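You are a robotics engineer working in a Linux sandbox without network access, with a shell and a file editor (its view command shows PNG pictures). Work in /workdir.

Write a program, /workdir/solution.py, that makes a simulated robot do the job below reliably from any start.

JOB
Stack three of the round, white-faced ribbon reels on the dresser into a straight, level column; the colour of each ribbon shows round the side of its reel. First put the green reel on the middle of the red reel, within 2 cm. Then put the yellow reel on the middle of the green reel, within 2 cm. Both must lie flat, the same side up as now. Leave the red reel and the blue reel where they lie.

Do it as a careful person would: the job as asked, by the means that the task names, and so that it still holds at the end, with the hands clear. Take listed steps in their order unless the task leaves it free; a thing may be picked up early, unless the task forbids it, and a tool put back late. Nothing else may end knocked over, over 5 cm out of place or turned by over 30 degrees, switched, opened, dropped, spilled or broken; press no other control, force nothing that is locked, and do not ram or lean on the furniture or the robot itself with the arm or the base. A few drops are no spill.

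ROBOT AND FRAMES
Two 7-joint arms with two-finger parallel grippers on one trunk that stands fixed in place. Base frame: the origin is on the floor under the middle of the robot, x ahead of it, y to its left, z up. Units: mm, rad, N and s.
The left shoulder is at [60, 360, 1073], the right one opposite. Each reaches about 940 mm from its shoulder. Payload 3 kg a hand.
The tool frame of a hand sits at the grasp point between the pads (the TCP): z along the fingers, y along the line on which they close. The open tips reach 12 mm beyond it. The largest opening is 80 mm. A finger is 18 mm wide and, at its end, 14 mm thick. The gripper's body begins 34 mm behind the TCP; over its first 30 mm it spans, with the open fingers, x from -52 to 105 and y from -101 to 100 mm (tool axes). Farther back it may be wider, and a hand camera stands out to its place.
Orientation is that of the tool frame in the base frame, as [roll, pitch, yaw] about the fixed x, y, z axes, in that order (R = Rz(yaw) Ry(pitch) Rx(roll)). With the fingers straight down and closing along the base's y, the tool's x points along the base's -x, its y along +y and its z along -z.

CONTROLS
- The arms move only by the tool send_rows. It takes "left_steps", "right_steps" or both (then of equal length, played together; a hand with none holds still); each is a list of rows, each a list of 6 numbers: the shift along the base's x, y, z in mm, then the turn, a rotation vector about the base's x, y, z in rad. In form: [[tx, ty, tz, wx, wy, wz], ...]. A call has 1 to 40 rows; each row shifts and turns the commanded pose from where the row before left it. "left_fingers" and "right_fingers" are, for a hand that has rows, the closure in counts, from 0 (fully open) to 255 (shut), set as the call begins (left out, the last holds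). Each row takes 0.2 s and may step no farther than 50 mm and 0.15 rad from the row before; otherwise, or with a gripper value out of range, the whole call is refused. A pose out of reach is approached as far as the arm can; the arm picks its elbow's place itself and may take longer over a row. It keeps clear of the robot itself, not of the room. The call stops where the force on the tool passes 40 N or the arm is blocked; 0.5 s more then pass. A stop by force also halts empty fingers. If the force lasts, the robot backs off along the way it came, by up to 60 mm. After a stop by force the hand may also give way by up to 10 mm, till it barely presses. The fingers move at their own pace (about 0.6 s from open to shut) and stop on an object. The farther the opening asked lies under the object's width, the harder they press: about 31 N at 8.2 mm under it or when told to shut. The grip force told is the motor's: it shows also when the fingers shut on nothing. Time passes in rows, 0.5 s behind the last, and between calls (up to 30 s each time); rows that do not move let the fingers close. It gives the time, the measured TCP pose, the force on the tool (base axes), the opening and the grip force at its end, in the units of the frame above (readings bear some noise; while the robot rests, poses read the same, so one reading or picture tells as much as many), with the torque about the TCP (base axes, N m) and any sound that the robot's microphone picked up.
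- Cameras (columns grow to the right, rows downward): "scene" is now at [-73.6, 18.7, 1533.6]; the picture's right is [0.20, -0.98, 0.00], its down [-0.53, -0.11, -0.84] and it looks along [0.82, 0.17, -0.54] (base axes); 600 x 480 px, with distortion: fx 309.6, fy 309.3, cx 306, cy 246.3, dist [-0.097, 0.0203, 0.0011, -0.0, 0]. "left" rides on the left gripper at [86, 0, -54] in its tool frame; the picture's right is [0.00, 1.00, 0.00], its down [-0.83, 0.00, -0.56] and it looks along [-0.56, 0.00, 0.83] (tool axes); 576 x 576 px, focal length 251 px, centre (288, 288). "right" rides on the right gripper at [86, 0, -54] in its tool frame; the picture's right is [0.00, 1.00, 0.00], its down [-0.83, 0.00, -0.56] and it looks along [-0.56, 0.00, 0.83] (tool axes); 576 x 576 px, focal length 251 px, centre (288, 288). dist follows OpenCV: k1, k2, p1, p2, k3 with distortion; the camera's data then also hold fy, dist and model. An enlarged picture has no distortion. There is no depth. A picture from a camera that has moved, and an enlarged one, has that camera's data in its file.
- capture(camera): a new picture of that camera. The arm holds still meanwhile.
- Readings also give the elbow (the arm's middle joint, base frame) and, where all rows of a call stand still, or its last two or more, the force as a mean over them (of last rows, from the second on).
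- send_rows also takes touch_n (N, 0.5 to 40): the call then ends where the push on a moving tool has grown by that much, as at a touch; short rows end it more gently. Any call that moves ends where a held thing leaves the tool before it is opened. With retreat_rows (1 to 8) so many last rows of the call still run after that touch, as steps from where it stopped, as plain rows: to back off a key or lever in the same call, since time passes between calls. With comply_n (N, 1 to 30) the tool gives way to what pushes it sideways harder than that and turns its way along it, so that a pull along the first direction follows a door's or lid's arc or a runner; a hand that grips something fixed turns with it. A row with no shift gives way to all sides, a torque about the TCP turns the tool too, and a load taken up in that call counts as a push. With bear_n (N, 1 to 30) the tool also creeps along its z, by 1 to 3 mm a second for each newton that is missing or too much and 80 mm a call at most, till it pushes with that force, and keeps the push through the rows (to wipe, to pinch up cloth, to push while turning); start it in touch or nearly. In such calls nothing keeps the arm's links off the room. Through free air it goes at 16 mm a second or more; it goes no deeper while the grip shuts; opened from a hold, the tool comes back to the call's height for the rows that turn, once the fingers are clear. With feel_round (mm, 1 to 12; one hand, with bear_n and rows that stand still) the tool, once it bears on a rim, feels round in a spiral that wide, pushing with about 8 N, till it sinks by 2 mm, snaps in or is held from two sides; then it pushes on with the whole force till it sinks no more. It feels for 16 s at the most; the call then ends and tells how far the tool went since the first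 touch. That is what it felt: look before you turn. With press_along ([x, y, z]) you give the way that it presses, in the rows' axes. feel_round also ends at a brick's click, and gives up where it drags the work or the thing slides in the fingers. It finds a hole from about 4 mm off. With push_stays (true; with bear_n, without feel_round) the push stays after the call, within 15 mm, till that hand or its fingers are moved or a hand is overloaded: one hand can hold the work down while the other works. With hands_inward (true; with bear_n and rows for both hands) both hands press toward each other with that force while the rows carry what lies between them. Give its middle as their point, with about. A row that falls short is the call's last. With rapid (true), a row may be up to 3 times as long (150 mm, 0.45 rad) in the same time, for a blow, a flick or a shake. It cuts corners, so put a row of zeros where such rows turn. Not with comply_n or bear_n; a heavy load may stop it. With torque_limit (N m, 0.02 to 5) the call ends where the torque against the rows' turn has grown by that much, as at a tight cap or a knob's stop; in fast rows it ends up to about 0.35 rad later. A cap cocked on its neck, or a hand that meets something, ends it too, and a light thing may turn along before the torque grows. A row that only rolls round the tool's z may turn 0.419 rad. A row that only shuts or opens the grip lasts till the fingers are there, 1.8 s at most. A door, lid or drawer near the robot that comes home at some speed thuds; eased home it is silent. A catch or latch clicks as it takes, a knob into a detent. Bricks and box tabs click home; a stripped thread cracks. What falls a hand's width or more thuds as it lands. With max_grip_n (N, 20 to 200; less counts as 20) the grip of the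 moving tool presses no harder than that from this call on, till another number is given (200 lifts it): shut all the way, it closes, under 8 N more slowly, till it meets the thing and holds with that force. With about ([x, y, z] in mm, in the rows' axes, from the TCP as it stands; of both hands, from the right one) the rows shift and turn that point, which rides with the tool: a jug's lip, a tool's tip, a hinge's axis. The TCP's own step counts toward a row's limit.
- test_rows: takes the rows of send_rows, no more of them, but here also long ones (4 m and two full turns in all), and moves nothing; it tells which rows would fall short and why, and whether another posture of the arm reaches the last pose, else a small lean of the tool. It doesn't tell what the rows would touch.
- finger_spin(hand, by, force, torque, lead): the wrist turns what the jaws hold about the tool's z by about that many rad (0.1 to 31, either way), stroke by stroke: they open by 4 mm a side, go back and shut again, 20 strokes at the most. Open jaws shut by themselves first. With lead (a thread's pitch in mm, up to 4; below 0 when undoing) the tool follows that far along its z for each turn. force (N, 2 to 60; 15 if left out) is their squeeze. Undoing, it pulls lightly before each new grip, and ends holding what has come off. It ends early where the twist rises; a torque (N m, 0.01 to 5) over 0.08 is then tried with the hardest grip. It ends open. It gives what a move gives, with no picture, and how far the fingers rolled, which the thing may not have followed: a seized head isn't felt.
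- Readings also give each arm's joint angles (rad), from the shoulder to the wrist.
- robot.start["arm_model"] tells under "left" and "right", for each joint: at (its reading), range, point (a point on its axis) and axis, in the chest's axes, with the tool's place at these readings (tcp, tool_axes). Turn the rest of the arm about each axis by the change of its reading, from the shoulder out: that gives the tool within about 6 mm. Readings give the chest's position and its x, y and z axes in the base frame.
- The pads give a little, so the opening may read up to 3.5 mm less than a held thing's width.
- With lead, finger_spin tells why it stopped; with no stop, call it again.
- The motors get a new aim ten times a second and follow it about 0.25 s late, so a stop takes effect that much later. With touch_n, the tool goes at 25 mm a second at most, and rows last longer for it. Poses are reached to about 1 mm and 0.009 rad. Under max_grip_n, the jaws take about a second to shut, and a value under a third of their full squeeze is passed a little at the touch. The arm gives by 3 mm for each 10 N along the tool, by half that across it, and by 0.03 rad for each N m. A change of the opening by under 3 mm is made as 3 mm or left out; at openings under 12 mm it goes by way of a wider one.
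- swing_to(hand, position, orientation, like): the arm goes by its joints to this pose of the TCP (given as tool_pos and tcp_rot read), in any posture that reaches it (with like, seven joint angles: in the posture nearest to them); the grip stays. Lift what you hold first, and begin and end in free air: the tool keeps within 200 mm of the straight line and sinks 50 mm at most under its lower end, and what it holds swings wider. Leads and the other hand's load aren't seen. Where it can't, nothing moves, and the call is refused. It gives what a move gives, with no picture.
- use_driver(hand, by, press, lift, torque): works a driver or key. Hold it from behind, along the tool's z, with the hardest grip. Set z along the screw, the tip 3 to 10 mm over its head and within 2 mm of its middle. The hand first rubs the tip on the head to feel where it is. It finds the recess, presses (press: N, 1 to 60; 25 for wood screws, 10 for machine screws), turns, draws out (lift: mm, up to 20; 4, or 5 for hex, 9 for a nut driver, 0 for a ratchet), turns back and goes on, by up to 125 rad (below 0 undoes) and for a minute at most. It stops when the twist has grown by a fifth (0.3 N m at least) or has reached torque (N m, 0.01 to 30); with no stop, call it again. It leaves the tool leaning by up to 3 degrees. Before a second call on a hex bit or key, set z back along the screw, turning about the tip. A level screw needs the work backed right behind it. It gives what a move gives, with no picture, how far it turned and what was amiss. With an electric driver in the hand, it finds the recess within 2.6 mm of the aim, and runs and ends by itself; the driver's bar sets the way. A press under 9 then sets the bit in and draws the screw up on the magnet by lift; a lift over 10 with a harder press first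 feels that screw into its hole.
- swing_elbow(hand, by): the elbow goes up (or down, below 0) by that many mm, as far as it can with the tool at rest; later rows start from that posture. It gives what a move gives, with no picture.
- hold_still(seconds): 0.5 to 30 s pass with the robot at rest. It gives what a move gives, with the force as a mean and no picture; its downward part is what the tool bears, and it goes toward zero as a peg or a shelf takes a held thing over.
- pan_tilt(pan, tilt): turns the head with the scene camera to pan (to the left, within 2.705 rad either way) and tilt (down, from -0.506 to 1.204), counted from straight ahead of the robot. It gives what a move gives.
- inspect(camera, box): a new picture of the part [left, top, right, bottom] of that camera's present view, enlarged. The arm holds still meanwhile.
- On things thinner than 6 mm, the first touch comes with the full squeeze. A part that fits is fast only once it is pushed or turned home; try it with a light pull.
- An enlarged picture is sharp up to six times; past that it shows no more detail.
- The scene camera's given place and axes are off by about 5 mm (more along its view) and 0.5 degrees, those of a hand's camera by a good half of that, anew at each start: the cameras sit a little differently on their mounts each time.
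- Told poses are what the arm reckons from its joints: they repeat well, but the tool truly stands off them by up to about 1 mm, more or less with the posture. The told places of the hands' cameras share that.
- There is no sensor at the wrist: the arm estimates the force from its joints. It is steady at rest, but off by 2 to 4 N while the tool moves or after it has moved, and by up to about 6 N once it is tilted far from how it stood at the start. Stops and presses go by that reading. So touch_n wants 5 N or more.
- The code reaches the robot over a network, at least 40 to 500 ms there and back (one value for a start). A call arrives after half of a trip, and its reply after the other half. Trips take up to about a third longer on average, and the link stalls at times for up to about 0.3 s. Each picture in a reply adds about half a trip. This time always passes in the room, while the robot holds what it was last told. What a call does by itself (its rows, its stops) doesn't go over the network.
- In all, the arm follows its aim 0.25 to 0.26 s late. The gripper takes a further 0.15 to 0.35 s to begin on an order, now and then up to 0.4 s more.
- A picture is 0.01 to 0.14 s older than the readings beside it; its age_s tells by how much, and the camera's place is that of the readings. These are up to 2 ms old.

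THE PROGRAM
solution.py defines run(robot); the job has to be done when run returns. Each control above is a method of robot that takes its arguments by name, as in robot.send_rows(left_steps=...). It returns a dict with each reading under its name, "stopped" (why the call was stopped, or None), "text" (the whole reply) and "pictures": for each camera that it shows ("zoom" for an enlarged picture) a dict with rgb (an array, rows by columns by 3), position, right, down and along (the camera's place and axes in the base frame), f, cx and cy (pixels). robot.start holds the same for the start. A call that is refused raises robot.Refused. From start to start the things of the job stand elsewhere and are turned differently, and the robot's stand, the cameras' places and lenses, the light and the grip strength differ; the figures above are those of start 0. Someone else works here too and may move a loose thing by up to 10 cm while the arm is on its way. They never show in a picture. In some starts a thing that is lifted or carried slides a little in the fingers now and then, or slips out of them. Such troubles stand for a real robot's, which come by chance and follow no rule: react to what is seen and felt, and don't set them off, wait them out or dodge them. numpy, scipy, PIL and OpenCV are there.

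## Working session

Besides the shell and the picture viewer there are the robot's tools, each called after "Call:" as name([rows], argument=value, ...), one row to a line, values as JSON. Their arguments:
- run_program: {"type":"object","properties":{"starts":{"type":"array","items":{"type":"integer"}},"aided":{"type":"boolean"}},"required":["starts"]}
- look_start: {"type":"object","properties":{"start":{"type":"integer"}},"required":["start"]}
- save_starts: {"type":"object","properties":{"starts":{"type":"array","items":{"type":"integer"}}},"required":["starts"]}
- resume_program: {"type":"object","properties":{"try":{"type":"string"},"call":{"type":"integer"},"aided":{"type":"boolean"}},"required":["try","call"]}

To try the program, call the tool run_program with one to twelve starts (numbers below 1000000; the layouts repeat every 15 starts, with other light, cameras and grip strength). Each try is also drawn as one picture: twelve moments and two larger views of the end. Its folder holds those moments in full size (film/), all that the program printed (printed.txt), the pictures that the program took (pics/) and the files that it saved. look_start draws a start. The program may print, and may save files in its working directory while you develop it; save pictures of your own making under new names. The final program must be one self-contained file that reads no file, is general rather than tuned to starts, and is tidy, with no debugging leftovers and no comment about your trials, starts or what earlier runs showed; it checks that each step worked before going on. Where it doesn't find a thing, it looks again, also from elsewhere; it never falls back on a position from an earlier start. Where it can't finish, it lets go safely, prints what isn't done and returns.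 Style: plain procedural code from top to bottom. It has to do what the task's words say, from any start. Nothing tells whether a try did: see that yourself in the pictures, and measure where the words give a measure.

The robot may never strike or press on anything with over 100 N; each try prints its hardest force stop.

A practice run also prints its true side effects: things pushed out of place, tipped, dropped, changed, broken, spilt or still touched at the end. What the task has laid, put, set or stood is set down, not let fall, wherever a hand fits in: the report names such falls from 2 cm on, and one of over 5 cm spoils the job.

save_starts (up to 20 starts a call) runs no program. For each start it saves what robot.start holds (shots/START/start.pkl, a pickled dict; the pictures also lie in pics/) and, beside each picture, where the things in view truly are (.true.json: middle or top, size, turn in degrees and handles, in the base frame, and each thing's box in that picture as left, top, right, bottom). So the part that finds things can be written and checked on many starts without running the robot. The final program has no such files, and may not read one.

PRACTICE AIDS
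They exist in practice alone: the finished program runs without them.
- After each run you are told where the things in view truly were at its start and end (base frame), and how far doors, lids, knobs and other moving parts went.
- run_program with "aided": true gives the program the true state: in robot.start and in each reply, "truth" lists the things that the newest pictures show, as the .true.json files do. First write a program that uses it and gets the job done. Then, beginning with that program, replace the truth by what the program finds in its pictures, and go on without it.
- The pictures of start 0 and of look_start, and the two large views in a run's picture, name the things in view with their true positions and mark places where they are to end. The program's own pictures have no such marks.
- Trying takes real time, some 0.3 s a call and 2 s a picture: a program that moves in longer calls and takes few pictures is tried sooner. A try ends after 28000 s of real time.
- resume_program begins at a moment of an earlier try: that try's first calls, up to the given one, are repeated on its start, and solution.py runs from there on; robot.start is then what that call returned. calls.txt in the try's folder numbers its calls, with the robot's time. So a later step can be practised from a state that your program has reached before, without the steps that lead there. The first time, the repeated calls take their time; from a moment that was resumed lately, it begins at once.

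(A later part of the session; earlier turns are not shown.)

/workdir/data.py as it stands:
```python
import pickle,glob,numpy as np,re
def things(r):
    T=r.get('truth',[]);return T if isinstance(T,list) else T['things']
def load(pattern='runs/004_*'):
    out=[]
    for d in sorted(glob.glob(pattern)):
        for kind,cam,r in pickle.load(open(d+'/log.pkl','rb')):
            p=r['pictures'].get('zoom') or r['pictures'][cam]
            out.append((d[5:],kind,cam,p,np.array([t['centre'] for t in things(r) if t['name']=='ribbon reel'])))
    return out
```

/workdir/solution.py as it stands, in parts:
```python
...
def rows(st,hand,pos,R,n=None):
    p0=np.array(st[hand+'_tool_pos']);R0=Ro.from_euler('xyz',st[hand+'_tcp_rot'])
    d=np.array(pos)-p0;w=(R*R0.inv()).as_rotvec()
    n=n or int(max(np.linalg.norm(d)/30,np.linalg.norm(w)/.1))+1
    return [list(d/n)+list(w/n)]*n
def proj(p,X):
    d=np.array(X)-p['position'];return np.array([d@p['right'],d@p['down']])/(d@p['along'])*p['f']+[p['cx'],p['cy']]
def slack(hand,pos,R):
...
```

View /workdir/m.png

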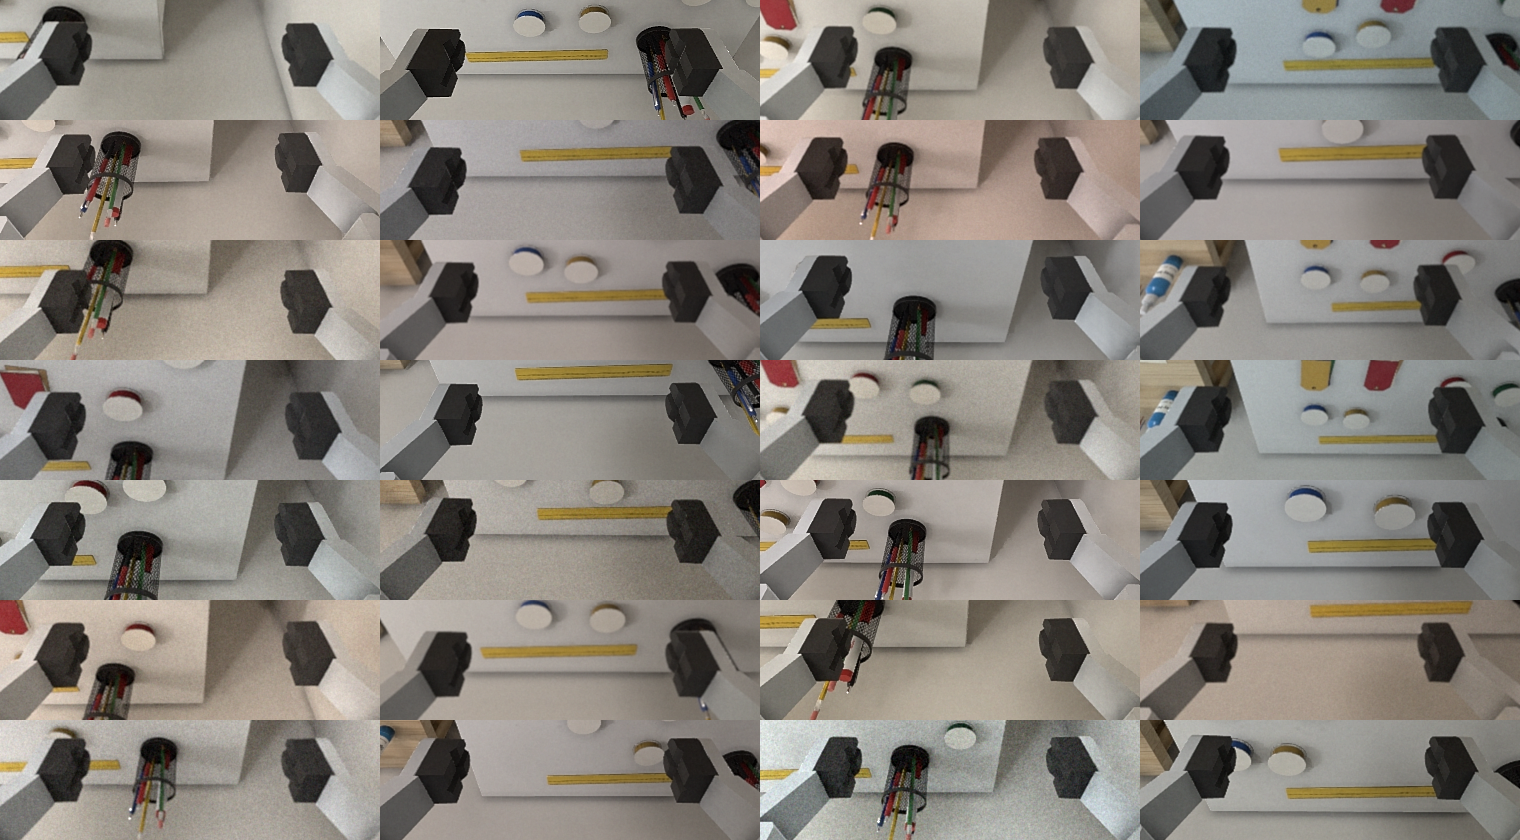

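```bash
cd /workdir; cat > main.py <<'E'
"""Stack the green ribbon reel on the red one, then the yellow reel on the green one.

Units are mm and rad in the base frame. A hand's pose is the array
[x, y, z, heading, lean]: the fingers close along a level line and lean from
straight down toward the heading. A reel that is gripped and set down with the
same lean stays level, and the lean gives the arm the reach that it needs.

The dict `world` holds what is known so far: the robot's last reading, the
dresser's height, the middles of the reels and the place of the pen pot.
"""
import itertools

import cv2
import numpy as np
from scipy.optimize import least_squares
from scipy.spatial.transform import Rotation
from scipy.special import expit

# The job: (reel, the reel it goes on), in order.
STEPS = [("green", "red"), ("yellow", "green")]
STACK_TOLERANCE = 9.0
MAX_ROUNDS = 12

# The things on the dresser.
REEL_RADIUS, REEL_HEIGHT = 30.0, 18.0
RIBBON_RADIUS, RIBBON_WIDTH = 26.0, 15.0
# Hue, spread of the hue (degrees) and least saturation of each ribbon.
RIBBONS = {"red": (355, 20, 0.24), "yellow": (42, 18, 0.25),
           "green": (140, 40, 0.10), "blue": (215, 25, 0.25)}
POT_RADIUS, PENS_RADIUS, PENS_HEIGHT = 40.0, 48.0, 180.0
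FLAT_THINGS_HEIGHT = 4.0

# The space ahead of the robot that the cameras search.
ZONE_X, ZONE_Y, ZONE_Z = (540, 1000), (-480, 360), (750, 990)

# The robot.
HANDS = ("left", "right")
SHOULDERS = {"left": np.array([60.0, 360.0, 1073.0]), "right": np.array([60.0, -360.0, 1073.0])}
SHOULDER_TO_WRIST, WRIST_OFFSET, WRIST_TO_TCP = 719.0, 88.0, 207.0
FINGERS_DOWN = Rotation.from_matrix(np.diag([-1.0, 1.0, -1.0]))
# Boxes (x, y and z ranges in tool axes) that enclose the open hand.
FINGER_BOXES = [((-10, 10), (side * 38, side * 56), (-8, 12)) for side in (1, -1)]
BODY_BOXES = [((-12, 12), (side * 38, side * 68), (-37, -12)) for side in (1, -1)] + [
    ((-24, 24), (-102, 102), (-70, -35)), ((-32, 32), (-102, 102), (-105, -70)),
    ((-54, -30), (-45, 45), (-88, -50)), ((-55, 55), (-90, 90), (-270, -105)),
    ((75, 98), (-16, 16), (-90, -55)), ((98, 112), (-16, 16), (-90, -74))]
# Corners of an open pad as the hand's camera sees it: innermost and foremost.
PAD_INNER_CORNER, PAD_FRONT_CORNER = (-7.0, 0.0, 10.5), (8.0, 0.0, 10.5)
# Poses from which both hands look over the dresser; the first is where they rest.
LOOKOUTS = [{"left": (490, 320, 1150, -0.5, 0.5), "right": (490, -380, 1150, 0.45, 0.5)},
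            {"left": (540, 190, 1100, -0.1, 0.4), "right": (540, -200, 1100, 0.1, 0.4)},
            {"left": (620, 330, 1120, -0.9, 0.3), "right": (620, -420, 1120, 0.9, 0.3)}]
LEANS = np.radians([10, 14, 18, 21, 24, 27, 30, 32])
TIP_GAP = 2.5
HOVER_GAP = 14.0
GRIP_FORCE, TOUCH_FORCE = 22, 6
OPEN, SHUT = 0, 255
UP = np.array([0.0, 0.0, 1.0])


class Setback(Exception):
    """A step did not go as planned; the dresser has to be looked at anew."""


# ---------------------------------------------------------------- pictures

def unit(vectors):
    return vectors / np.linalg.norm(vectors, axis=-1, keepdims=True)


def project(picture, points):
    """Columns and rows at which points show in a picture."""
    offset = np.asarray(points, float) - picture["position"]
    scale = picture["f"] / np.maximum(offset @ picture["along"], 1.0)
    return (picture["cx"] + scale * (offset @ picture["right"]),
            picture["cy"] + scale * (offset @ picture["down"]))


def pixel_rays(picture, cols, rows):
    x = (cols + 0.5 - picture["cx"]) / picture["f"]
    y = (rows + 0.5 - picture["cy"]) / picture["f"]
    return unit(picture["along"] + x[:, None] * picture["right"] + y[:, None] * picture["down"])


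def hsv_at(picture, points):
    """Hue, saturation and brightness where points show; NaN outside the picture."""
    cols, rows = (np.floor(v).astype(int) for v in project(picture, points))
    height, width = picture["hsv"].shape[:2]
    inside = (cols >= 0) & (cols < width) & (rows >= 0) & (rows < height)
    values = picture["hsv"][rows.clip(0, height - 1), cols.clip(0, width - 1)]
    return np.where(inside[..., None], values, np.nan)


def prepared(picture, shift):
    """The picture with its camera's place corrected and its colours balanced to white."""
    rgb = cv2.GaussianBlur(picture["rgb"].astype(np.float32), (0, 0), 1.0)
    pixels = rgb[::4, ::4].reshape(-1, 3)
    light = pixels.sum(axis=1)
    white = np.maximum(np.median(pixels[light >= np.median(light)], axis=0), 1)
    axes = np.array([picture["right"], picture["down"], picture["along"]])
    return dict(picture, position=picture["position"] + shift @ axes,
                hsv=cv2.cvtColor(rgb / white, cv2.COLOR_RGB2HSV))


def photograph(robot, world, camera, *regions):
    """One enlarged picture for each region, a box given by its x, y and z ranges."""
    whole = robot.capture(camera=camera)["pictures"][camera]
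    height, width = whole["rgb"].shape[:2]
    pictures = []
    for region in regions:
        cols, rows = project(whole, list(itertools.product(*region)))
        cols, rows = cols.clip(0, width), rows.clip(0, height)
        if min(np.ptp(cols), np.ptp(rows)) > 20:
            box = [int(cols.min()), int(rows.min()), int(cols.max()), int(rows.max())]
            zoom = robot.inspect(camera=camera, box=box)["pictures"]["zoom"]
            pictures.append(prepared(zoom, world["camera shift"][camera]))
    return pictures


def camera_shift(robot, world, hand):
    """How far a hand's camera sits off its told place (right, down, along), by the open pads."""
    picture = prepared(robot.capture(camera=hand)["pictures"][hand], np.zeros(3))
    position, rotation = tool_frame(world, hand)
    inner, front = position + rotation.apply([PAD_INNER_CORNER, PAD_FRONT_CORNER])
    middle, row = (int(v) for v in project(picture, inner))
    first_row = row - 42
    light = picture["hsv"][first_row:row + 20, :, 2]
    dark = light < 0.62 * np.median(light[:, middle - 60:middle + 60])
    pad_cols = np.flatnonzero(dark.sum(axis=0) >= 3)
    if not (pad_cols < middle).any() or not (pad_cols > middle).any():
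        return np.zeros(3)
    left, right = pad_cols[pad_cols < middle].max() + 1, pad_cols[pad_cols > middle].min()
    top = first_row + np.mean([np.argmax(dark[:, start:start + 40].sum(axis=1) >= 10)
                               for start in (max(left - 40, 0), right)])
    inner, front = inner - picture["position"], front - picture["position"]
    along = inner @ picture["along"] - world["reading"][hand + "_width"] * picture["f"] / (right - left)
    sideways = inner @ picture["right"] - (
        ((left + right) / 2 - picture["cx"]) * (inner @ picture["along"] - along) / picture["f"])
    down = front @ picture["down"] - (
        (top - picture["cy"]) * (front @ picture["along"] - along) / picture["f"])
    shift = np.array([sideways, down, along])
    return shift if np.abs(shift).max() < 8 else np.zeros(3)


# ---------------------------------------------------------------- finding things

def ribbon_margin(eye, rays, middle, axis):
    """How far inside the visible part of a reel's ribbon each ray passes (below 0: outside)."""
    eye_z, rays_z = (eye - middle) @ axis, rays @ axis
    flat_eye = eye - middle - eye_z * axis
    flat_square = np.maximum(1 - rays_z ** 2, 1e-6)
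    nearest = -(rays @ flat_eye) / flat_square
    miss_square = np.maximum(flat_eye @ flat_eye - nearest ** 2 * flat_square, 0)
    margin = RIBBON_RADIUS - np.sqrt(miss_square)
    for radius in (RIBBON_RADIUS, REEL_RADIUS):
        hit = nearest - np.sqrt(np.maximum(radius ** 2 - miss_square, 0) / flat_square)
        between_flanges = RIBBON_WIDTH / 2 - np.abs(eye_z + hit * rays_z)
        margin = np.minimum(margin, between_flanges * np.sqrt(flat_square))
    return margin


def fit_reel(picture, blob, tilted):
    """The reel whose ribbon best covers a coloured blob, and how well it does (0 to 1)."""
    eye = picture["position"]
    rows, cols = np.nonzero(blob)
    rays = pixel_rays(picture, cols, rows)
    sight = unit(rays.mean(axis=0))
    side = unit(np.cross(UP, sight))
    distance = 2 * RIBBON_RADIUS / max(np.ptp(rays @ side), 1e-3)
    guess = eye + distance * sight + 0.75 * RIBBON_RADIUS * (np.cross(side, UP) - sight)

    pad = 3 + np.ptp(cols) // 8
    step = 1 + int(np.sqrt(len(rows) / 1500))
    rows, cols = np.mgrid[max(rows.min() - pad, 0):min(rows.max() + pad, blob.shape[0]):step,
                          max(cols.min() - pad, 0):min(cols.max() + pad, blob.shape[1]):step]
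    rays, seen = pixel_rays(picture, cols.ravel(), rows.ravel()), blob[rows, cols].ravel()

    def axis(x):
        return unit(np.array([x[3], x[4], REEL_RADIUS])) if tilted else UP

    def margin(x):
        return ribbon_margin(eye, rays, guess + x[:3], axis(x))

    x = np.zeros(5 if tilted else 3)
    for softness in (1.2, 0.3):
        x = least_squares(lambda x: expit(margin(x) / softness) - seen, x, max_nfev=25, ftol=1e-4).x
    drawn = margin(x) > 0
    return {"middle": guess + x[:3], "axis": axis(x), "eye": eye,
            "match": (drawn & seen).sum() / (drawn | seen).sum()}


def sightings(picture, colour, tilted=False):
    """All blobs of a ribbon's colour that have the shape of a ribbon on its reel."""
    hue, spread, palest = RIBBONS[colour]
    hues, saturation, brightness = cv2.split(picture["hsv"])
    mask = (np.abs((hues - hue + 180) % 360 - 180) < spread) & (saturation > palest) & (brightness > 0.06)
    count, labels, stats, _ = cv2.connectedComponentsWithStats(mask.astype(np.uint8), connectivity=4)
    found = []
    for label in range(1, count):
        left, top, width, height, area = stats[label]
        cut_off = min(left, top) == 0 or left + width == mask.shape[1] or top + height == mask.shape[0]
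        if cut_off or area < 60 or width < 18:
            continue
        blob = labels == label
        if np.median(saturation[blob]) > palest + 0.1:
            found.append(fit_reel(picture, blob, tilted))
    return [reel for reel in found if reel["match"] > 0.7]


def spread_of(sighting):
    """Covariance of a sighting: its direction is much surer than its distance."""
    sight = sighting["middle"] - sighting["eye"]
    across = 1.0 + 0.007 * np.linalg.norm(sight)
    return across ** 2 * np.eye(3) + 0.07 ** 2 * np.outer(sight, sight)


def agree(one, other):
    gap = one["middle"] - other["middle"]
    return gap @ np.linalg.solve(spread_of(one) + spread_of(other), gap) < 3.5 ** 2


def triangulate_reel(pictures, colour, heights):
    """A reel's middle from the sightings that agree best, or None if they don't pin it down."""
    seen = [s for picture in pictures for s in sightings(picture, colour)]
    best, best_support = None, 0.15
    for anchor in seen:
        group = [s for s in seen if agree(anchor, s)]
        weights = [np.linalg.inv(spread_of(s)) for s in group]
        spread = np.linalg.inv(sum(weights))
        middle = spread @ sum(w @ s["middle"] for w, s in zip(weights, group))
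        in_zone = all(low < v < high for v, (low, high) in zip(middle, (ZONE_X, ZONE_Y, heights)))
        support = sum(s["match"] - 0.7 for s in group)
        if in_zone and np.trace(spread) < 15 ** 2 and support > best_support:
            best, best_support = middle, support
    return best


def ring(radius, angles):
    return radius * np.stack([np.cos(angles), np.sin(angles), np.zeros_like(angles)], axis=-1)


def find_pot(pictures, table):
    """The place of the pen pot: a dark column with a round foot on the bright dresser."""
    places = np.stack(np.meshgrid(np.arange(*ZONE_X, 4.0), np.arange(*ZONE_Y, 4.0), table), -1).reshape(-1, 3)
    contrasts = []
    for picture in pictures:
        to_eye = picture["position"] - places
        facing = np.arctan2(to_eye[:, 1], to_eye[:, 0])[:, None]
        foot = places[:, None] + ring(POT_RADIUS - 3, facing + np.linspace(-1.3, 1.3, 7)) + 6 * UP
        column = places[:, None] + np.array([10, 30, 50, 70])[:, None] * UP
        around = places[:, None] + ring(POT_RADIUS + 7, facing + np.linspace(-1.6, 1.6, 9))
        dark = hsv_at(picture, np.hstack([foot, column]))[..., 2].mean(axis=1)
        bright = hsv_at(picture, around)[..., 2].mean(axis=1)
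        contrasts.append(1 - dark / np.maximum(bright, 0.3))
    views = np.isfinite(contrasts).sum(axis=0)
    contrast = np.nansum(contrasts, axis=0) / np.maximum(views, 2)
    return places[contrast.argmax()] if contrast.max() > 0.5 else None


def level_of(world, middle):
    """0 for a reel that lies on the dresser, 1 for one on another reel, and so on."""
    return int(round((middle[2] - world["table"]) / REEL_HEIGHT - 0.5))


def apart(one, other):
    return np.linalg.norm(one[:2] - other[:2])


def covers(upper, lower):
    return apart(upper, lower) < 1.5 * REEL_RADIUS and upper[2] - lower[2] > REEL_HEIGHT / 2


def look_over_dresser(robot, world, colours):
    """Update the given reels and the pot from all cameras; returns the colours not found."""
    table = world["table"]
    height = (np.mean(ZONE_Z) if table is None else table + REEL_HEIGHT,)
    near_x = (ZONE_X[0] + 30, ZONE_X[1] - 30)
    pictures = (photograph(robot, world, "scene", (near_x, (-110, ZONE_Y[1]), height),
                           (near_x, (ZONE_Y[0], -10), height))
                + photograph(robot, world, "left", (near_x, (-180, ZONE_Y[1]), height))
                + photograph(robot, world, "right", (near_x, (ZONE_Y[0], 180), height)))
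    heights = ZONE_Z if table is None else (table - 5, table + 4 * REEL_HEIGHT)
    found = {colour: triangulate_reel(pictures, colour, heights) for colour in colours}
    found = {colour: middle for colour, middle in found.items() if middle is not None}
    if table is None and len(found) >= 2:
        world["table"] = np.median([middle[2] for middle in found.values()]) - REEL_HEIGHT / 2
    if world["table"] is not None:
        pot = find_pot(pictures, world["table"])
        world["pot"] = world["pot"] if pot is None else pot
    hidden = [colour for colour, middle in world["reels"].items()
              if any(covers(upper, middle) for upper in found.values())]
    world["reels"].update(found)
    world["pictures"] = pictures
    return [colour for colour in colours if colour not in found and colour not in hidden]


def survey(robot, world):
    """Find everything with empty hands, from further lookouts if need be; tells what is missing."""
    missing = list(RIBBONS)
    for lookout in LOOKOUTS:
        move_both(robot, world, lookout)
        missing = look_over_dresser(robot, world, missing)
        if not missing and world["pot"] is not None:
            break
    move_both(robot, world, LOOKOUTS[0])
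    return missing


def look_closely(robot, world, hand, expected, within=25.0):
    """Measure reels ({colour: expected middle}) in one enlarged picture of a hand's camera."""
    middles = np.array(list(expected.values()))
    margin = np.array([40.0, 40.0, 16.0])
    region = list(zip(middles.min(axis=0) - margin, middles.max(axis=0) + margin))
    pictures = photograph(robot, world, hand, region)
    found = {}
    for colour, middle in expected.items():
        near = [s for picture in pictures for s in sightings(picture, colour)
                if np.linalg.norm(s["middle"] - middle) < within]
        found[colour] = max(near, key=lambda s: s["match"])["middle"] if near else None
    return found


# ---------------------------------------------------------------- planning

def box_points(boxes, spacing=14.0):
    """Points spread over the faces of boxes."""
    points = []
    for box in boxes:
        ticks = [np.linspace(a, b, int(abs(b - a) / spacing) + 2) for a, b in box]
        points += [p for p in itertools.product(*ticks) if any(v in ends for v, ends in zip(p, box))]
    return np.array(points)


FINGER_POINTS, BODY_POINTS = box_points(FINGER_BOXES, 7.0), box_points(BODY_BOXES)


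def rotation_of(pose):
    return Rotation.from_euler("ZY", [pose[3], -pose[4]]) * FINGERS_DOWN


def grip_offset(heading, lean):
    """From a reel's middle to the TCP that holds it with the finger tips just above its foot."""
    tips_below_tcp = 12 * np.cos(lean) + 9 * np.sin(lean)
    return ring(-4 * np.sin(lean), np.array(heading)) + (tips_below_tcp + TIP_GAP - REEL_HEIGHT / 2) * UP


def grip_pose(middle, heading, lean):
    return np.array([*(middle + grip_offset(heading, lean)), heading, lean])


def shifted(pose, up=0.0, back=0.0):
    return pose + [-back * np.cos(pose[3]), -back * np.sin(pose[3]), up, 0, 0]


def spare_reach(hand, pose):
    """How far the arm is from being fully stretched."""
    along = rotation_of(pose).apply(UP)
    to_shoulder = SHOULDERS[hand] - (pose[:3] - WRIST_TO_TCP * along)
    sideways = unit(to_shoulder - (to_shoulder @ along) * along)
    return SHOULDER_TO_WRIST - np.linalg.norm(to_shoulder - WRIST_OFFSET * sideways)


def obstacles(world, without=()):
    """What stands on the dresser, as upright cylinders: x, y, radius and top."""
    columns = [(*middle[:2], REEL_RADIUS, middle[2] + REEL_HEIGHT / 2)
               for colour, middle in world["reels"].items() if colour not in without]
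    if world["pot"] is not None:
        columns.append((*world["pot"][:2], PENS_RADIUS, world["table"] + PENS_HEIGHT))
    return np.array(columns)


def gap_to(points, columns):
    """The least distance of points from cylinders."""
    beside = np.linalg.norm(points[:, None, :2] - columns[:, :2], axis=2) - columns[:, 2]
    above = points[:, None, 2] - columns[:, 3]
    return np.hypot(beside.clip(0), above.clip(0)).min()


def clearance(world, pose, columns):
    """The open hand's least distance from the obstacles, the dresser and the wall behind it."""
    rotation = rotation_of(pose)
    body = pose[:3] + rotation.apply(BODY_POINTS)
    hand = np.vstack([body, pose[:3] + rotation.apply(FINGER_POINTS)])
    everything = obstacles(world)
    wall = (everything[:, 0] + everything[:, 2]).max() + 40
    return min(gap_to(hand, columns), wall - hand[:, 0].max(),
               body[:, 2].min() - world["table"] - FLAT_THINGS_HEIGHT)


def best_heading(world, hand, lean, middle, without):
    """The best (merit, heading) for holding a reel at `middle`; the merit is -inf if none is safe."""
    columns = obstacles(world, without)
    beside = np.array([c for c in columns if apart(c, middle) > REEL_RADIUS])
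    outward = np.arctan2(middle[1] - SHOULDERS[hand][1], middle[0] - SHOULDERS[hand][0])
    best = (-np.inf, outward)
    for turn in np.radians(np.arange(-80, 81, 8)):
        pose = grip_pose(middle, outward + turn, lean)
        reach = spare_reach(hand, pose)
        room = clearance(world, pose, columns) if reach > 3 else 0
        if room > 3:
            line_of_sight = middle - np.array([[30], [50]]) * ring(1.0, pose[3])
            view = gap_to(line_of_sight, beside)
            merit = min(room, 18) + 0.5 * min(reach, 24) + 0.2 * min(view, 25) - 5 * abs(turn)
            best = max(best, (merit, pose[3]))
    return best


def plan_move(world, colour, goal):
    """The best (hand, lean, heading) for gripping a reel that is to go to `goal`, or None."""
    best, best_merit = None, -np.inf
    for hand, lean in itertools.product(HANDS, LEANS):
        pick_merit, heading = best_heading(world, hand, lean, world["reels"][colour], [colour])
        if pick_merit > best_merit:
            place_merit, _ = best_heading(world, hand, lean, goal, [colour])
            merit = min(pick_merit, place_merit) - 6 * abs(lean - 0.3)
            if merit > best_merit:
                best, best_merit = (hand, lean, heading), merit
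    return best


def free_spots(world, colour):
    """Middles for a reel on bare parts of the dresser, those nearest to both arms first."""
    middles = list(world["reels"].values())
    patch = np.vstack([ring(radius, np.linspace(0, 2 * np.pi, 16)) for radius in (0, 15, 30, 42)])
    columns = obstacles(world, [colour])
    spots = []
    for one, other in itertools.combinations(middles, 2):
        for share, nearer in itertools.product(np.linspace(0, 1, 11), (0, 30)):
            spot = np.array([*(one + share * (other - one))[:2] - [nearer, 0], world["table"]])
            colours = np.vstack([hsv_at(picture, spot + patch) for picture in world["pictures"]])
            bare = np.mean(colours[np.isfinite(colours[:, 1]), 1] > 0.25) < 0.02
            supported = spot[0] >= min(middle[0] for middle in middles)
            if bare and supported and gap_to(spot[None], columns) > REEL_RADIUS + 25:
                spots.append(spot + REEL_HEIGHT / 2 * UP)
    return sorted(spots, key=lambda spot: max(apart(spot, shoulder) for shoulder in SHOULDERS.values()))


def route(world, hand, start, goal, held=None):
    """Waypoints to `goal`: straight if that is clear, else higher or nearer to the robot."""
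    columns = obstacles(world, [held])
    rim = ring(REEL_RADIUS, np.linspace(0, 2 * np.pi, 20)) - REEL_HEIGHT / 2 * UP

    def room(pose):
        gaps = [clearance(world, pose, columns), spare_reach(hand, pose) + 8]
        if held:
            gaps.append(gap_to(pose[:3] - grip_offset(*pose[3:]) + rim, columns))
        return min(gaps)

    wanted = min(10, room(start) - 1, room(goal) - 1)
    best, best_room = None, -np.inf
    for back, up in sorted(itertools.product((0, 40, 80, 140), (0, 12, 25, 50)), key=lambda o: o[0] + 4 * o[1]):
        raised = shifted(start, up)
        poses = [start, raised, shifted((raised + goal) / 2, up / 2, back), goal]
        least = min(room(pose) for a, b in zip(poses, poses[1:]) for pose in np.linspace(a, b, 14))
        if least > best_room:
            best, best_room = poses[1:], least
        if least >= wanted:
            break
    return best


# ---------------------------------------------------------------- moving

def tool_frame(world, hand):
    reading = world["reading"]
    return np.array(reading[hand + "_tool_pos"]), Rotation.from_euler("xyz", reading[hand + "_tcp_rot"])


def pose_of(world, hand):
    position, rotation = tool_frame(world, hand)
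    _, closing, along = rotation.as_matrix().T
    heading = np.arctan2(-closing[0], closing[1])
    return np.array([*position, heading, np.arctan2(along @ ring(1.0, heading), -along[2])])


def rows_through(world, hand, waypoints, step, count=None):
    """Rows that lead a hand from where it is through the waypoints."""
    poses = [pose_of(world, hand)]
    for waypoint in waypoints:
        gap = waypoint - poses[-1]
        needed = max(np.linalg.norm(gap[:3]) / step, np.linalg.norm(gap[3:]) / 0.09)
        poses += list(np.linspace(poses[-1], waypoint, (count or int(needed) + 1) + 1)[1:])
    rotations = [tool_frame(world, hand)[1]] + [rotation_of(pose) for pose in poses[1:]]
    return [[*(poses[i + 1] - poses[i])[:3].tolist(), *(rotations[i + 1] * rotations[i].inv()).as_rotvec().tolist()]
            for i in range(len(poses) - 1)]


def send(robot, world, hand, rows, **options):
    """Play rows on one hand; returns why they were stopped, or None."""
    for first in range(0, len(rows), 40):
        world["reading"] = robot.send_rows(**{hand + "_steps": rows[first:first + 40]}, **options)
        if world["reading"]["stopped"]:
            return world["reading"]["stopped"]
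    return None


def move(robot, world, hand, waypoints, step=25.0):
    """Move a hand through free air and make sure that it arrives."""
    for _ in range(2):
        stopped = send(robot, world, hand, rows_through(world, hand, waypoints, step))
        if stopped:
            raise Setback(f"the {hand} hand was stopped: {stopped}")
        waypoints = waypoints[-1:]
        miss = np.linalg.norm(pose_of(world, hand)[:3] - waypoints[0][:3])
        if miss < 3:
            return
    if miss > 6:
        raise Setback(f"the {hand} hand fell {miss:.0f} mm short")


def move_both(robot, world, goals):
    """Move both empty hands at once, high above the dresser."""
    goals = {hand: np.array(goals[hand], float) for hand in HANDS}
    if all(np.linalg.norm(pose_of(world, hand)[:3] - goals[hand][:3]) < 10 for hand in HANDS):
        return
    count = min(40, max(len(rows_through(world, hand, [goals[hand]], 30.0)) for hand in HANDS))
    world["reading"] = robot.send_rows(**{hand + "_steps": rows_through(world, hand, [goals[hand]], 30.0, count)
                                          for hand in HANDS})


def set_fingers(robot, world, hand, closure):
    send(robot, world, hand, [[0.0] * 6] * 6, **{hand + "_fingers": closure}, max_grip_n=GRIP_FORCE)


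def holds_reel(world, hand):
    return abs(world["reading"][hand + "_width"] - 2 * REEL_RADIUS + 2) < 6 and world["reading"][hand + "_grip_force"] > 5


def feel_down(robot, world, hand, expected, lowest):
    """Lower a hand to `lowest`, slowly from near the `expected` height on; True if it touched."""
    pose = pose_of(world, hand)
    fast = max(pose[2] - expected - 5, 0)
    slow = max(pose[2] - fast - lowest, 0)
    rows = [[0, 0, -float(way) / count, 0, 0, 0]
            for way, count in ((fast, int(np.ceil(fast / 3))), (slow, int(np.ceil(slow / 1.2))))
            for _ in range(count)]
    return bool(send(robot, world, hand, rows, touch_n=TOUCH_FORCE))


def withdraw(robot, world, hand):
    """Take an open hand straight up out of the work, then back to where it rests."""
    pose = pose_of(world, hand)
    move(robot, world, hand, [shifted(pose, up=max(world["table"] + 85 - pose[2], 15))], step=12.0)
    move(robot, world, hand, route(world, hand, pose_of(world, hand), np.array(LOOKOUTS[0][hand], float)), 30.0)


# ---------------------------------------------------------------- the job

def pick_up(robot, world, hand, colour, heading, lean):
    """Grip a reel across its middle and lift it a little."""
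    middle = world["reels"][colour]
    level = level_of(world, middle)
    viewpoint = shifted(grip_pose(middle, heading, lean), up=60, back=15)
    move(robot, world, hand, route(world, hand, pose_of(world, hand), viewpoint), step=30.0)
    middle = look_closely(robot, world, hand, {colour: middle})[colour]
    if middle is None:
        raise Setback(f"the {colour} reel is no longer where it was seen")

    grip = grip_pose(np.array([*middle[:2], world["table"] + (level + 0.5) * REEL_HEIGHT]), heading, lean)
    move(robot, world, hand, [shifted(grip, up=45), shifted(grip, up=24)], step=10.0)
    if level == 0:
        touched = feel_down(robot, world, hand, grip[2] - TIP_GAP, grip[2] - TIP_GAP - 8)
        rise = pose_of(world, hand)[2] + TIP_GAP - grip[2]
        if not touched or rise > 9:
            raise Setback(f"the fingers did not come down on the dresser beside the {colour} reel")
        grip[2] += rise
        world["table"] += rise
        move(robot, world, hand, [grip])
    elif feel_down(robot, world, hand, grip[2], grip[2] + 1):
        raise Setback(f"the fingers met something beside the {colour} reel")

    set_fingers(robot, world, hand, SHUT)
    if not holds_reel(world, hand):
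        raise Setback(f"the fingers did not get hold of the {colour} reel")
    move(robot, world, hand, [shifted(grip, up=HOVER_GAP + 4)], step=6.0)


def resting_place(world, base):
    """The middle of a reel that lies on the reel `base`."""
    middle = world["reels"][base]
    return np.array([*middle[:2], world["table"] + (level_of(world, middle) + 1.5) * REEL_HEIGHT])


def carry_over(robot, world, hand, colour, goal):
    """Carry the held reel until it hangs just above `goal`; False if the hand can't go there."""
    pose = pose_of(world, hand)
    merit, heading = best_heading(world, hand, pose[4], goal, [colour])
    if merit == -np.inf:
        return False
    hover = shifted(grip_pose(goal, heading, pose[4]), up=HOVER_GAP)
    move(robot, world, hand, route(world, hand, pose, hover, held=colour), step=18.0)
    if not holds_reel(world, hand):
        raise Setback(f"the {colour} reel slipped out of the fingers")
    return True


def held_middle(world, hand):
    pose = pose_of(world, hand)
    return pose[:3] - grip_offset(*pose[3:])


def set_down(robot, world, hand, colour, goal):
    """Lower the held reel until it rests at the height of `goal`, then let go."""
    pose = pose_of(world, hand)
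    height = grip_pose(goal, *pose[3:])[2]
    if not feel_down(robot, world, hand, height, height - 8):
        print(f"felt nothing under the {colour} reel")
    world["reels"][colour] = held_middle(world, hand)
    set_fingers(robot, world, hand, OPEN)


def put_aside(robot, world, hand, colour):
    """Set the held reel down on a bare part of the dresser."""
    for spot in free_spots(world, colour) + [world["reels"][colour]]:
        if carry_over(robot, world, hand, colour, spot):
            break
    set_down(robot, world, hand, colour, spot)


def put_on(robot, world, hand, colour, base):
    """Set the held reel on the middle of `base`, following it if that has been moved."""
    for _ in range(3):
        goal = resting_place(world, base)
        if not carry_over(robot, world, hand, colour, goal):
            break
        held = held_middle(world, hand)
        seen = look_closely(robot, world, hand, {colour: held, base: world["reels"][base]})
        if seen[base] is not None:
            offset = seen[base] - (held if seen[colour] is None else seen[colour])
            move(robot, world, hand, [pose_of(world, hand) + [*offset[:2], 0, 0, 0]], step=6.0)
            set_down(robot, world, hand, colour, goal)
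            return
        print(f"the {base} reel is no longer where it was seen")
        look_over_dresser(robot, world, [other for other in RIBBONS if other != colour])
    put_aside(robot, world, hand, colour)


def stacked(world, colour, base):
    upper, lower = world["reels"][colour], world["reels"][base]
    return apart(upper, lower) < STACK_TOLERANCE and abs(upper[2] - lower[2] - REEL_HEIGHT) < 7


def do_step(robot, world, colour, base):
    """One move toward having `colour` on `base`: directly, or by first putting a reel aside."""
    reels = world["reels"]
    in_the_way = [other for other, _ in STEPS if other != colour
                  and (covers(reels[other], reels[colour]) or covers(reels[other], reels[base]))]
    plan = None if in_the_way else plan_move(world, colour, resting_place(world, base))
    if plan is None:
        colour, base = (in_the_way or [colour])[-1], None
        plans = (plan_move(world, colour, spot) for spot in free_spots(world, colour)[:8])
        plan = next(filter(None, plans), None)
    if plan is None:
        raise Setback(f"there is no safe way to grip the {colour} reel")
    hand, lean, heading = plan
    try:
        pick_up(robot, world, hand, colour, heading, lean)
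        if base is None:
            put_aside(robot, world, hand, colour)
        else:
            put_on(robot, world, hand, colour, base)
    finally:
        if holds_reel(world, hand):
            set_down(robot, world, hand, colour, np.array([0, 0, world["table"] + REEL_HEIGHT / 2]))
        elif world["reading"][hand + "_width"] < 75:
            set_fingers(robot, world, hand, OPEN)
        withdraw(robot, world, hand)


def run(robot):
    world = {"reading": robot.start, "table": None, "reels": {}, "pot": None, "pictures": [],
             "camera shift": {camera: np.zeros(3) for camera in ("scene", *HANDS)}}
    move_both(robot, world, LOOKOUTS[0])
    world["reading"] = robot.pan_tilt(pan=-0.05, tilt=0.68)
    for hand in HANDS:
        world["camera shift"][hand] = camera_shift(robot, world, hand)

    for round_number in range(MAX_ROUNDS + 1):
        missing = [colour for colour in survey(robot, world) if any(colour in step for step in STEPS)]
        if missing:
            print("not done: could not find the reel with the ribbon in", " or ".join(missing))
            return
        to_do = [step for step in STEPS if not stacked(world, *step)]
        if not to_do:
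            for colour, base in STEPS:
                print(f"done: {colour} lies on {base}, {apart(world['reels'][colour], world['reels'][base]):.1f} mm off its middle")
            return
        if round_number < MAX_ROUNDS:
            try:
                do_step(robot, world, *to_do[0])
            except (Setback, robot.Refused) as setback:
                print(setback)
    print("not done:", ", ".join(f"{colour} is not on {base}" for colour, base in to_do))
E
cat > devfoot.py <<'E'


# ---- dev harness
import pickle as _pk, time as _tm
_run = run
_LOG = []
def _r(v): return np.round(np.asarray(v, float), 1).tolist()
class _Spy:
    def __init__(s, r): s._r = r; s.start = r.start; s.Refused = r.Refused; s.n = 0; s.f = open('trace.txt', 'w')
    def __getattr__(s, name):
        fn = getattr(s._r, name)
        def call(**k):
            o = fn(**k); s.n += 1
            T = o.get('truth') or []
            T = T if isinstance(T, list) else T['things']
            T = [(t['centre'], t['tilt']) for t in T if t['name'] == 'ribbon reel']
            if name == 'send_rows':
                for h in HANDS:
                    if h + '_steps' in k:
                        rows = np.array(k[h + '_steps'])
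                        print(s.n, o['time_s'], h, len(rows), _r(rows.sum(0)[:3]), {a: b for a, b in k.items() if 'steps' not in a}, '->', o[h + '_tool_pos'], 'F', o[h + '_wrist_force'], 'w', o[h + '_width'], o[h + '_grip_force'], 'elb', o[h + '_elbow'], o['stopped'], [l for l in o['text'].split('\n') if 'sound' in l or 'short' in l], file=s.f, flush=True)
            elif name == 'inspect':
                print(s.n, 'inspect', k['camera'], T, file=s.f, flush=True)
                _LOG.append((s.n, k['camera'], o['pictures']['zoom'], T))
            elif name == 'capture' and s.n < 6:
                _LOG.append((s.n, 'raw' + k['camera'], o['pictures'][k['camera']], T))
            return o
        return call
def _wrap(name, show):
    fn = globals()[name]
    def w(*a, **k):
        o = fn(*a, **k); print('   #', name, show(a, o), file=_SPY.f, flush=True); return o
    globals()[name] = w
_wrap('camera_shift', lambda a, o: _r(o))
_wrap('look_over_dresser', lambda a, o: ({c: _r(m) for c, m in a[1]['reels'].items()}, 'pot', a[1]['pot'], 'table', a[1]['table'], 'missing', o))
_wrap('look_closely', lambda a, o: {c: None if m is None else _r(m) for c, m in o.items()})
_wrap('plan_move', lambda a, o: (a[1], o and (o[0], _r(np.degrees(o[1:])))))
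def run(robot):
    global _SPY
    _SPY = _Spy(robot)
    try: _run(_SPY)
    finally: _pk.dump(_LOG, open('log.pkl', 'wb'))
E
cat main.py devfoot.py > solution.py
cat > t4.py <<'E'
from main import *
from data import *
import time
np.set_printoptions(precision=1,suppress=True)
D=load()
for run_ in sorted({d[0] for d in D}):
    t=time.time()
    pics=[prepared(d[3],np.zeros(3)) for d in D if d[0]==run_ and d[1]=='zoom']
    T=np.vstack([d[4] for d in D if d[0]==run_ and d[1] in('zoom','raw')])
    o=[];R={}
    for c in RIBBONS:
        m=triangulate_reel(pics,c,ZONE_Z);R[c]=m
        o.append((c,None if m is None else m-T[np.linalg.norm(T-m,axis=1).argmin()]))
    t1=time.time();pot=find_pot(pics,860.);t2=time.time()
    w={'reels':R,'table':860.,'pot':pot,'pictures':pics}
    p1=plan_move(w,'green',resting_place(w,'red'));t3=time.time()
    w['reels']['green']=resting_place(w,'red')
    p2=plan_move(w,'yellow',resting_place(w,'green'))
    print(run_,*[f'{c} {e}' for c,e in o],pot,'t %.1f %.1f %.1f'%(t1-t,t2-t1,t3-t2),[p and (p[0],np.degrees(p[1:])) for p in (p1,p2)],len(free_spots(w,'yellow')))
E
python3 t4.py
```

```text
004_start1 red [-0.6 -0.5  3.8] yellow [-2.5  0.4  5.4] green [-1.7 -0.9  4.1] blue [ 27.3 -96.3   5. ] [912. 100. 860.] t 0.4 0.2 0.1 [('right', array([18. , 32.3])), ('right', array([ 18. , -16.1]))] 2
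004_start10 red [-0.  -1.9 -1.5] yellow [-0.4 -2.8 -1.3] green [ 0.1 -3.3 -5.8] blue [  -8.  -127.8   -1.4] [916.  96. 860.] t 0.5 0.1 0.1 [('left', array([ 18. , -11.6])), ('right', array([32. , 20.2]))] 24
004_start12 red [-0.3 -3.1 -3.9] yellow [ 0.7 -3.7 -4.2] green [  5.5  -3.9 -10.5] blue [-0.5 -3.  -4.5] [904. 144. 860.] t 0.5 0.1 0.1 [('left', array([ 14. , -15.7])), ('right', array([21., 21.]))] 1
004_start13 red [ 2.1  3.3 -2.4] yellow [ 3.8  1.9 -5.3] green [ 2.1  3.1 -2.2] blue [ -7.5 -84.4  -6.7] [912. 100. 860.] t 0.5 0.1 0.1 [('left', array([ 18. , -11.2])), ('right', array([18. , 36.9]))] 40
004_start14 red [ 0.4  2.6 -2.3] yellow [ 1.3  2.7 -3. ] green [-1.6  2.4 -1.6] blue [ -21.9 -120.1   -4. ] [856. 104. 860.] t 0.5 0.1 0.1 [('left', array([ 18. , -15.3])), ('left', array([ 27. , -20.7]))] 6
004_start3 red [-2.3 -5.1 -0.8] yellow [-4.2 -4.5  0.9] green [  7.2  -8.6 -14.6] blue [-3.7 -5.2 -0.3] [856. 144. 860.] t 0.6 0.1 0.1 [('left', array([ 10. , -12.9])), ('right', array([18. , 14.6]))] 26
004_start6 red [-2.3  2.8  2.6] yellow [-2.9  3.6  2.9] green [-13.6   6.6  14.7] blue [   4.3 -104.6    1. ] [916. 152. 860.] t 0.5 0.1 0.1 [('left', array([ 18. , -10.3])), ('left', array([ 21. , -25.3]))] 2
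004_start8 red [-2.4 -2.3  2.2] yellow [-2.4 -1.6  1.4] green [-3.  -2.8  2.4] blue [-2.9 -1.1  0.6] [864. 148. 860.] t 0.5 0.1 0.1 [('left', array([ 18. , -24.5])), ('right', array([18. , 16.4]))] 34
```

```bash
cd /workdir; python3 - <<'E'
s=open('main.py').read()
a=s.index('    near_x = (ZONE_X[0]');b=s.index('    heights = ZONE_Z if')
s=s[:a]+'''    depth, half_way = (ZONE_X[0] + 30, ZONE_X[1] - 30), np.mean(ZONE_Y)
    halves = [(depth, (half_way - 45, ZONE_Y[1]), height), (depth, (ZONE_Y[0], half_way + 45), height)]
    pictures = [picture for camera in CAMERAS for picture in photograph(robot, world, camera, *halves)]
'''+s[b:]
s=s.replace('HANDS = ("left", "right")\n','HANDS = ("left", "right")\nCAMERAS = ("scene", *HANDS)\n').replace('for camera in ("scene", *HANDS)}}','for camera in CAMERAS}}')
s=s.replace('0.07 ** 2','0.09 ** 2').replace('np.trace(spread) < 15 ** 2','np.trace(spread) < 18 ** 2')
open('main.py','w').write(s)
E
cat main.py devfoot.py > solution.py
```

```text
(no output)
```

Call:
run_program(starts=[0], aided=true)

```text
start 0: the program ran to its end; ended at 47 s after 55 calls; force stops 0; side effects: none; picture: runs/005_start0/film.png
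truly, at the start (base frame, mm): ribbon reel middle [767.0, 254.0, 869.0], turned -31.0 degrees; ribbon reel middle [764.0, 140.0, 869.0], turned -140.0 degrees; ribbon reel middle [839.0, -32.0, 869.0], turned -34.0 degrees; spare gift tag middle [720.0, -145.0, 861.0], turned -10.0 degrees; spare gift tag middle [724.0, -148.0, 862.0], turned 0.0 degrees; spare gift tag middle [720.0, -15.0, 861.0], turned -10.0 degrees; spare gift tag middle [724.0, -18.0, 862.0], turned 0.0 degrees; spare gift tag middle [728.0, -21.0, 864.0], turned -5.0 degrees; spare gift tag middle [728.0, -151.0, 864.0], turned -5.0 degrees; ribbon reel middle [850.0, -155.0, 869.0], turned -90.0 degrees; pencil middle [883.0, 116.0, 949.0], turned -29.0 degrees; pen middle [886.0, 85.0, 935.0], turned 29.0 degrees; pen middle [909.0, 72.0, 935.0], turned 91.0 degrees; marker pen middle [913.0, 117.0, 931.0], turned 17.0 degrees
truly, at the end (base frame, mm): ribbon reel middle [749.0, 162.0, 881.0], turned -53.0 degrees; ribbon reel middle [758.0, 118.0, 869.0], turned -137.0 degrees; ribbon reel middle [839.0, -32.0, 869.0], turned -34.0 degrees; spare gift tag middle [728.0, -151.0, 864.0], turned -5.0 degrees; spare gift tag middle [724.0, -148.0, 862.0], turned 0.0 degrees; spare gift tag middle [720.0, -145.0, 861.0], turned -10.0 degrees
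truly, parts that move: top left dresser drawer slides from 0 (shut) to 343 (open) mm: 0 at the start, 0 to 0 on the way, 0 at the end; second left dresser drawer slides from 0 (shut) to 343 (open) mm: 0 at the start, 0 to 0 on the way, 0 at the end; top right dresser drawer slides from 0 (shut) to 343 (open) mm: 0 at the start, 0 to 0 on the way, 0 at the end
the left hand was stopped: stopped in row 9 (left hand): the held thing left the tool; the commanded pose is now the measured one
not done: could not find the reel with the ribbon in green
```

```bash
cd /workdir; grep -v "inspect" runs/005_start0/trace.txt | cut -c1-330 | head -40; grep inspect runs/005_start0/trace.txt | sed -n '7,9p' | cut -c1-200
```

```text
1 2.8 left 11 [-105.4, -29.1, 6.3] {} -> [489.5, 320.6, 1150.1] F [0.1, 1.0, -1.7] w 80.0 0.1 elb [-60.2, 396.0, 1374.9] None []
1 2.8 right 11 [-54.1, -295.3, 13.2] {} -> [490.3, -378.9, 1149.8] F [0.3, 1.8, -0.1] w 80.0 0.2 elb [-64.9, -431.2, 1365.9] None []
   # camera_shift [0.5, 0.2, 0.8]
   # camera_shift [5.0, -4.3, -4.6]
   # look_over_dresser ({'red': [761.0, 143.5, 869.9], 'yellow': [839.0, -28.2, 868.7], 'green': [764.4, 256.7, 872.2], 'blue': [852.5, -152.9, 867.6]}, 'pot', array([916.        , 108.        , 860.28653479]), 'table', np.float64(860.2865347935879), 'missing', [])
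   # plan_move ('green', ('left', [18.0, -8.3]))
14 10.4 left 13 [258.7, -61.1, -210.5] {} -> [749.1, 259.5, 940.2] F [1.0, -0.4, -0.2] w 80.0 0.0 elb [272.1, 318.0, 1317.8] None []
   # look_closely {'green': [769.1, 254.2, 867.3]}
17 12.6 left 6 [18.8, -5.1, -39.2] {} -> [768.3, 254.6, 901.3] F [-0.9, 0.7, 0.4] w 80.0 0.0 elb [299.1, 313.0, 1291.1] None []
18 16.7 left 19 [0.0, 0.0, -34.8] {'touch_n': 6} -> [768.0, 254.3, 874.6] F [-0.1, -0.9, 1.1] w 80.0 0.0 elb [309.0, 311.8, 1279.0] stopped in row 17 (left hand): the force on the tool changed by as much as was asked; the commanded pose now lies on the row's line, as far along as the tool got []
19 17.5 left 1 [-0.1, 0.1, 2.5] {} -> [767.8, 254.5, 876.6] F [0.4, -0.1, 0.1] w 80.0 0.1 elb [308.0, 312.0, 1280.0] None []
20 20.3 left 6 [0.0, 0.0, 0.0] {'left_fingers': 255, 'max_grip_n': 22} -> [767.7, 254.4, 876.6] F [0.2, 0.1, 0.2] w 58.6 19.4 elb [308.0, 311.0, 1279.9] None []
21 22.2 left 4 [0.2, -0.0, 18.5] {} -> [768.0, 254.2, 895.2] F [0.8, 1.3, -1.6] w 58.9 16.8 elb [301.0, 311.0, 1288.0] None []
22 24.9 left 9 [-8.2, -110.3, 13.9] {} -> [760.0, 145.1, 908.4] F [-0.9, 0.1, -0.2] w 31.9 0.2 elb [298.0, 282.0, 1282.9] stopped in row 9 (left hand): the held thing left the tool; the commanded pose is now the measured one []
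23 27.3 left 6 [0.0, 0.0, 0.0] {'left_fingers': 0, 'max_grip_n': 22} -> [760.1, 144.9, 908.5] F [-1.0, -0.1, 0.4] w 79.5 0.1 elb [298.0, 282.0, 1282.9] None []
24 28.7 left 4 [0.0, 0.0, 36.9] {} -> [759.9, 145.0, 945.6] F [0.3, 0.4, -0.8] w 79.5 0.2 elb [285.1, 285.9, 1298.0] None []
25 32.4 left 15 [-269.9, 175.0, 204.4] {} -> [489.2, 320.6, 1149.6] F [-0.3, 0.6, -0.7] w 79.5 0.1 elb [-60.9, 393.0, 1375.0] None []
   # look_over_dresser ({'red': [751.4, 119.1, 869.5], 'yellow': [839.2, -28.0, 868.6], 'green': [764.4, 256.7, 872.2], 'blue': [852.8, -152.7, 867.3]}, 'pot', array([916.        , 108.        , 860.40616886]), 'table', np.float64(860.4061688550837), 'missing', ['green'])
35 37.2 left 7 [50.8, -130.6, -49.6] {} -> [540.3, 188.9, 1099.9] F [-0.5, -0.1, -1.3] w 79.5 0.2 elb [33.0, 333.0, 1397.0] None []
35 37.2 right 7 [49.9, 179.2, -49.5] {} -> [539.8, -199.8, 1100.0] F [-0.2, 0.8, 0.1] w 80.0 0.0 elb [37.0, -354.1, 1398.9] None []
   # look_over_dresser ({'red': [751.4, 119.1, 869.5], 'yellow': [839.2, -28.0, 868.6], 'green': [764.4, 256.7, 872.2], 'blue': [852.8, -152.7, 867.3]}, 'pot', array([916.        , 108.        , 860.40616886]), 'table', np.float64(860.4061688550837), 'missing', ['green'])
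45 42.0 left 10 [79.7, 141.1, 20.1] {} -> [620.7, 330.5, 1119.7] F [-0.6, 0.4, -1.0] w 79.5 0.0 elb [114.9, 363.0, 1394.8] None []
45 42.0 right 10 [80.2, -220.2, 20.0] {} -> [619.4, -420.1, 1119.4] F [0.4, 1.8, 0.3] w 80.0 0.0 elb [121.1, -379.9, 1393.0] None []
   # look_over_dresser ({'red': [751.4, 119.1, 869.5], 'yellow': [839.2, -28.0, 868.6], 'green': [764.4, 256.7, 872.2], 'blue': [852.8, -152.7, 867.3]}, 'pot', array([912.        , 108.        , 860.40616886]), 'table', np.float64(860.4061688550837), 'missing', ['green'])
55 46.5 left 6 [-130.7, -10.5, 30.3] {} -> [491.1, 319.1, 1150.1] F [0.5, 1.6, -0.9] w 79.5 0.0 elb [-60.2, 362.9, 1377.0] None []
55 46.5 right 6 [-129.4, 40.1, 30.6] {} -> [490.7, -380.5, 1150.6] F [0.6, 1.1, -0.3] w 80.0 0.1 elb [-62.0, -396.9, 1374.0] None []
16 inspect left [([767.0, 254.0, 869.0], 0), ([764.0, 140.0, 869.0], 0), ([839.0, -32.0, 869.0], 0)]
27 inspect scene [([749.0, 162.0, 881.0], 25), ([758.0, 118.0, 869.0], 0), ([839.0, -32.0, 869.0], 0)]
28 inspect scene [([749.0, 162.0, 881.0], 25), ([758.0, 118.0, 869.0], 0), ([839.0, -32.0, 869.0], 0)]
```

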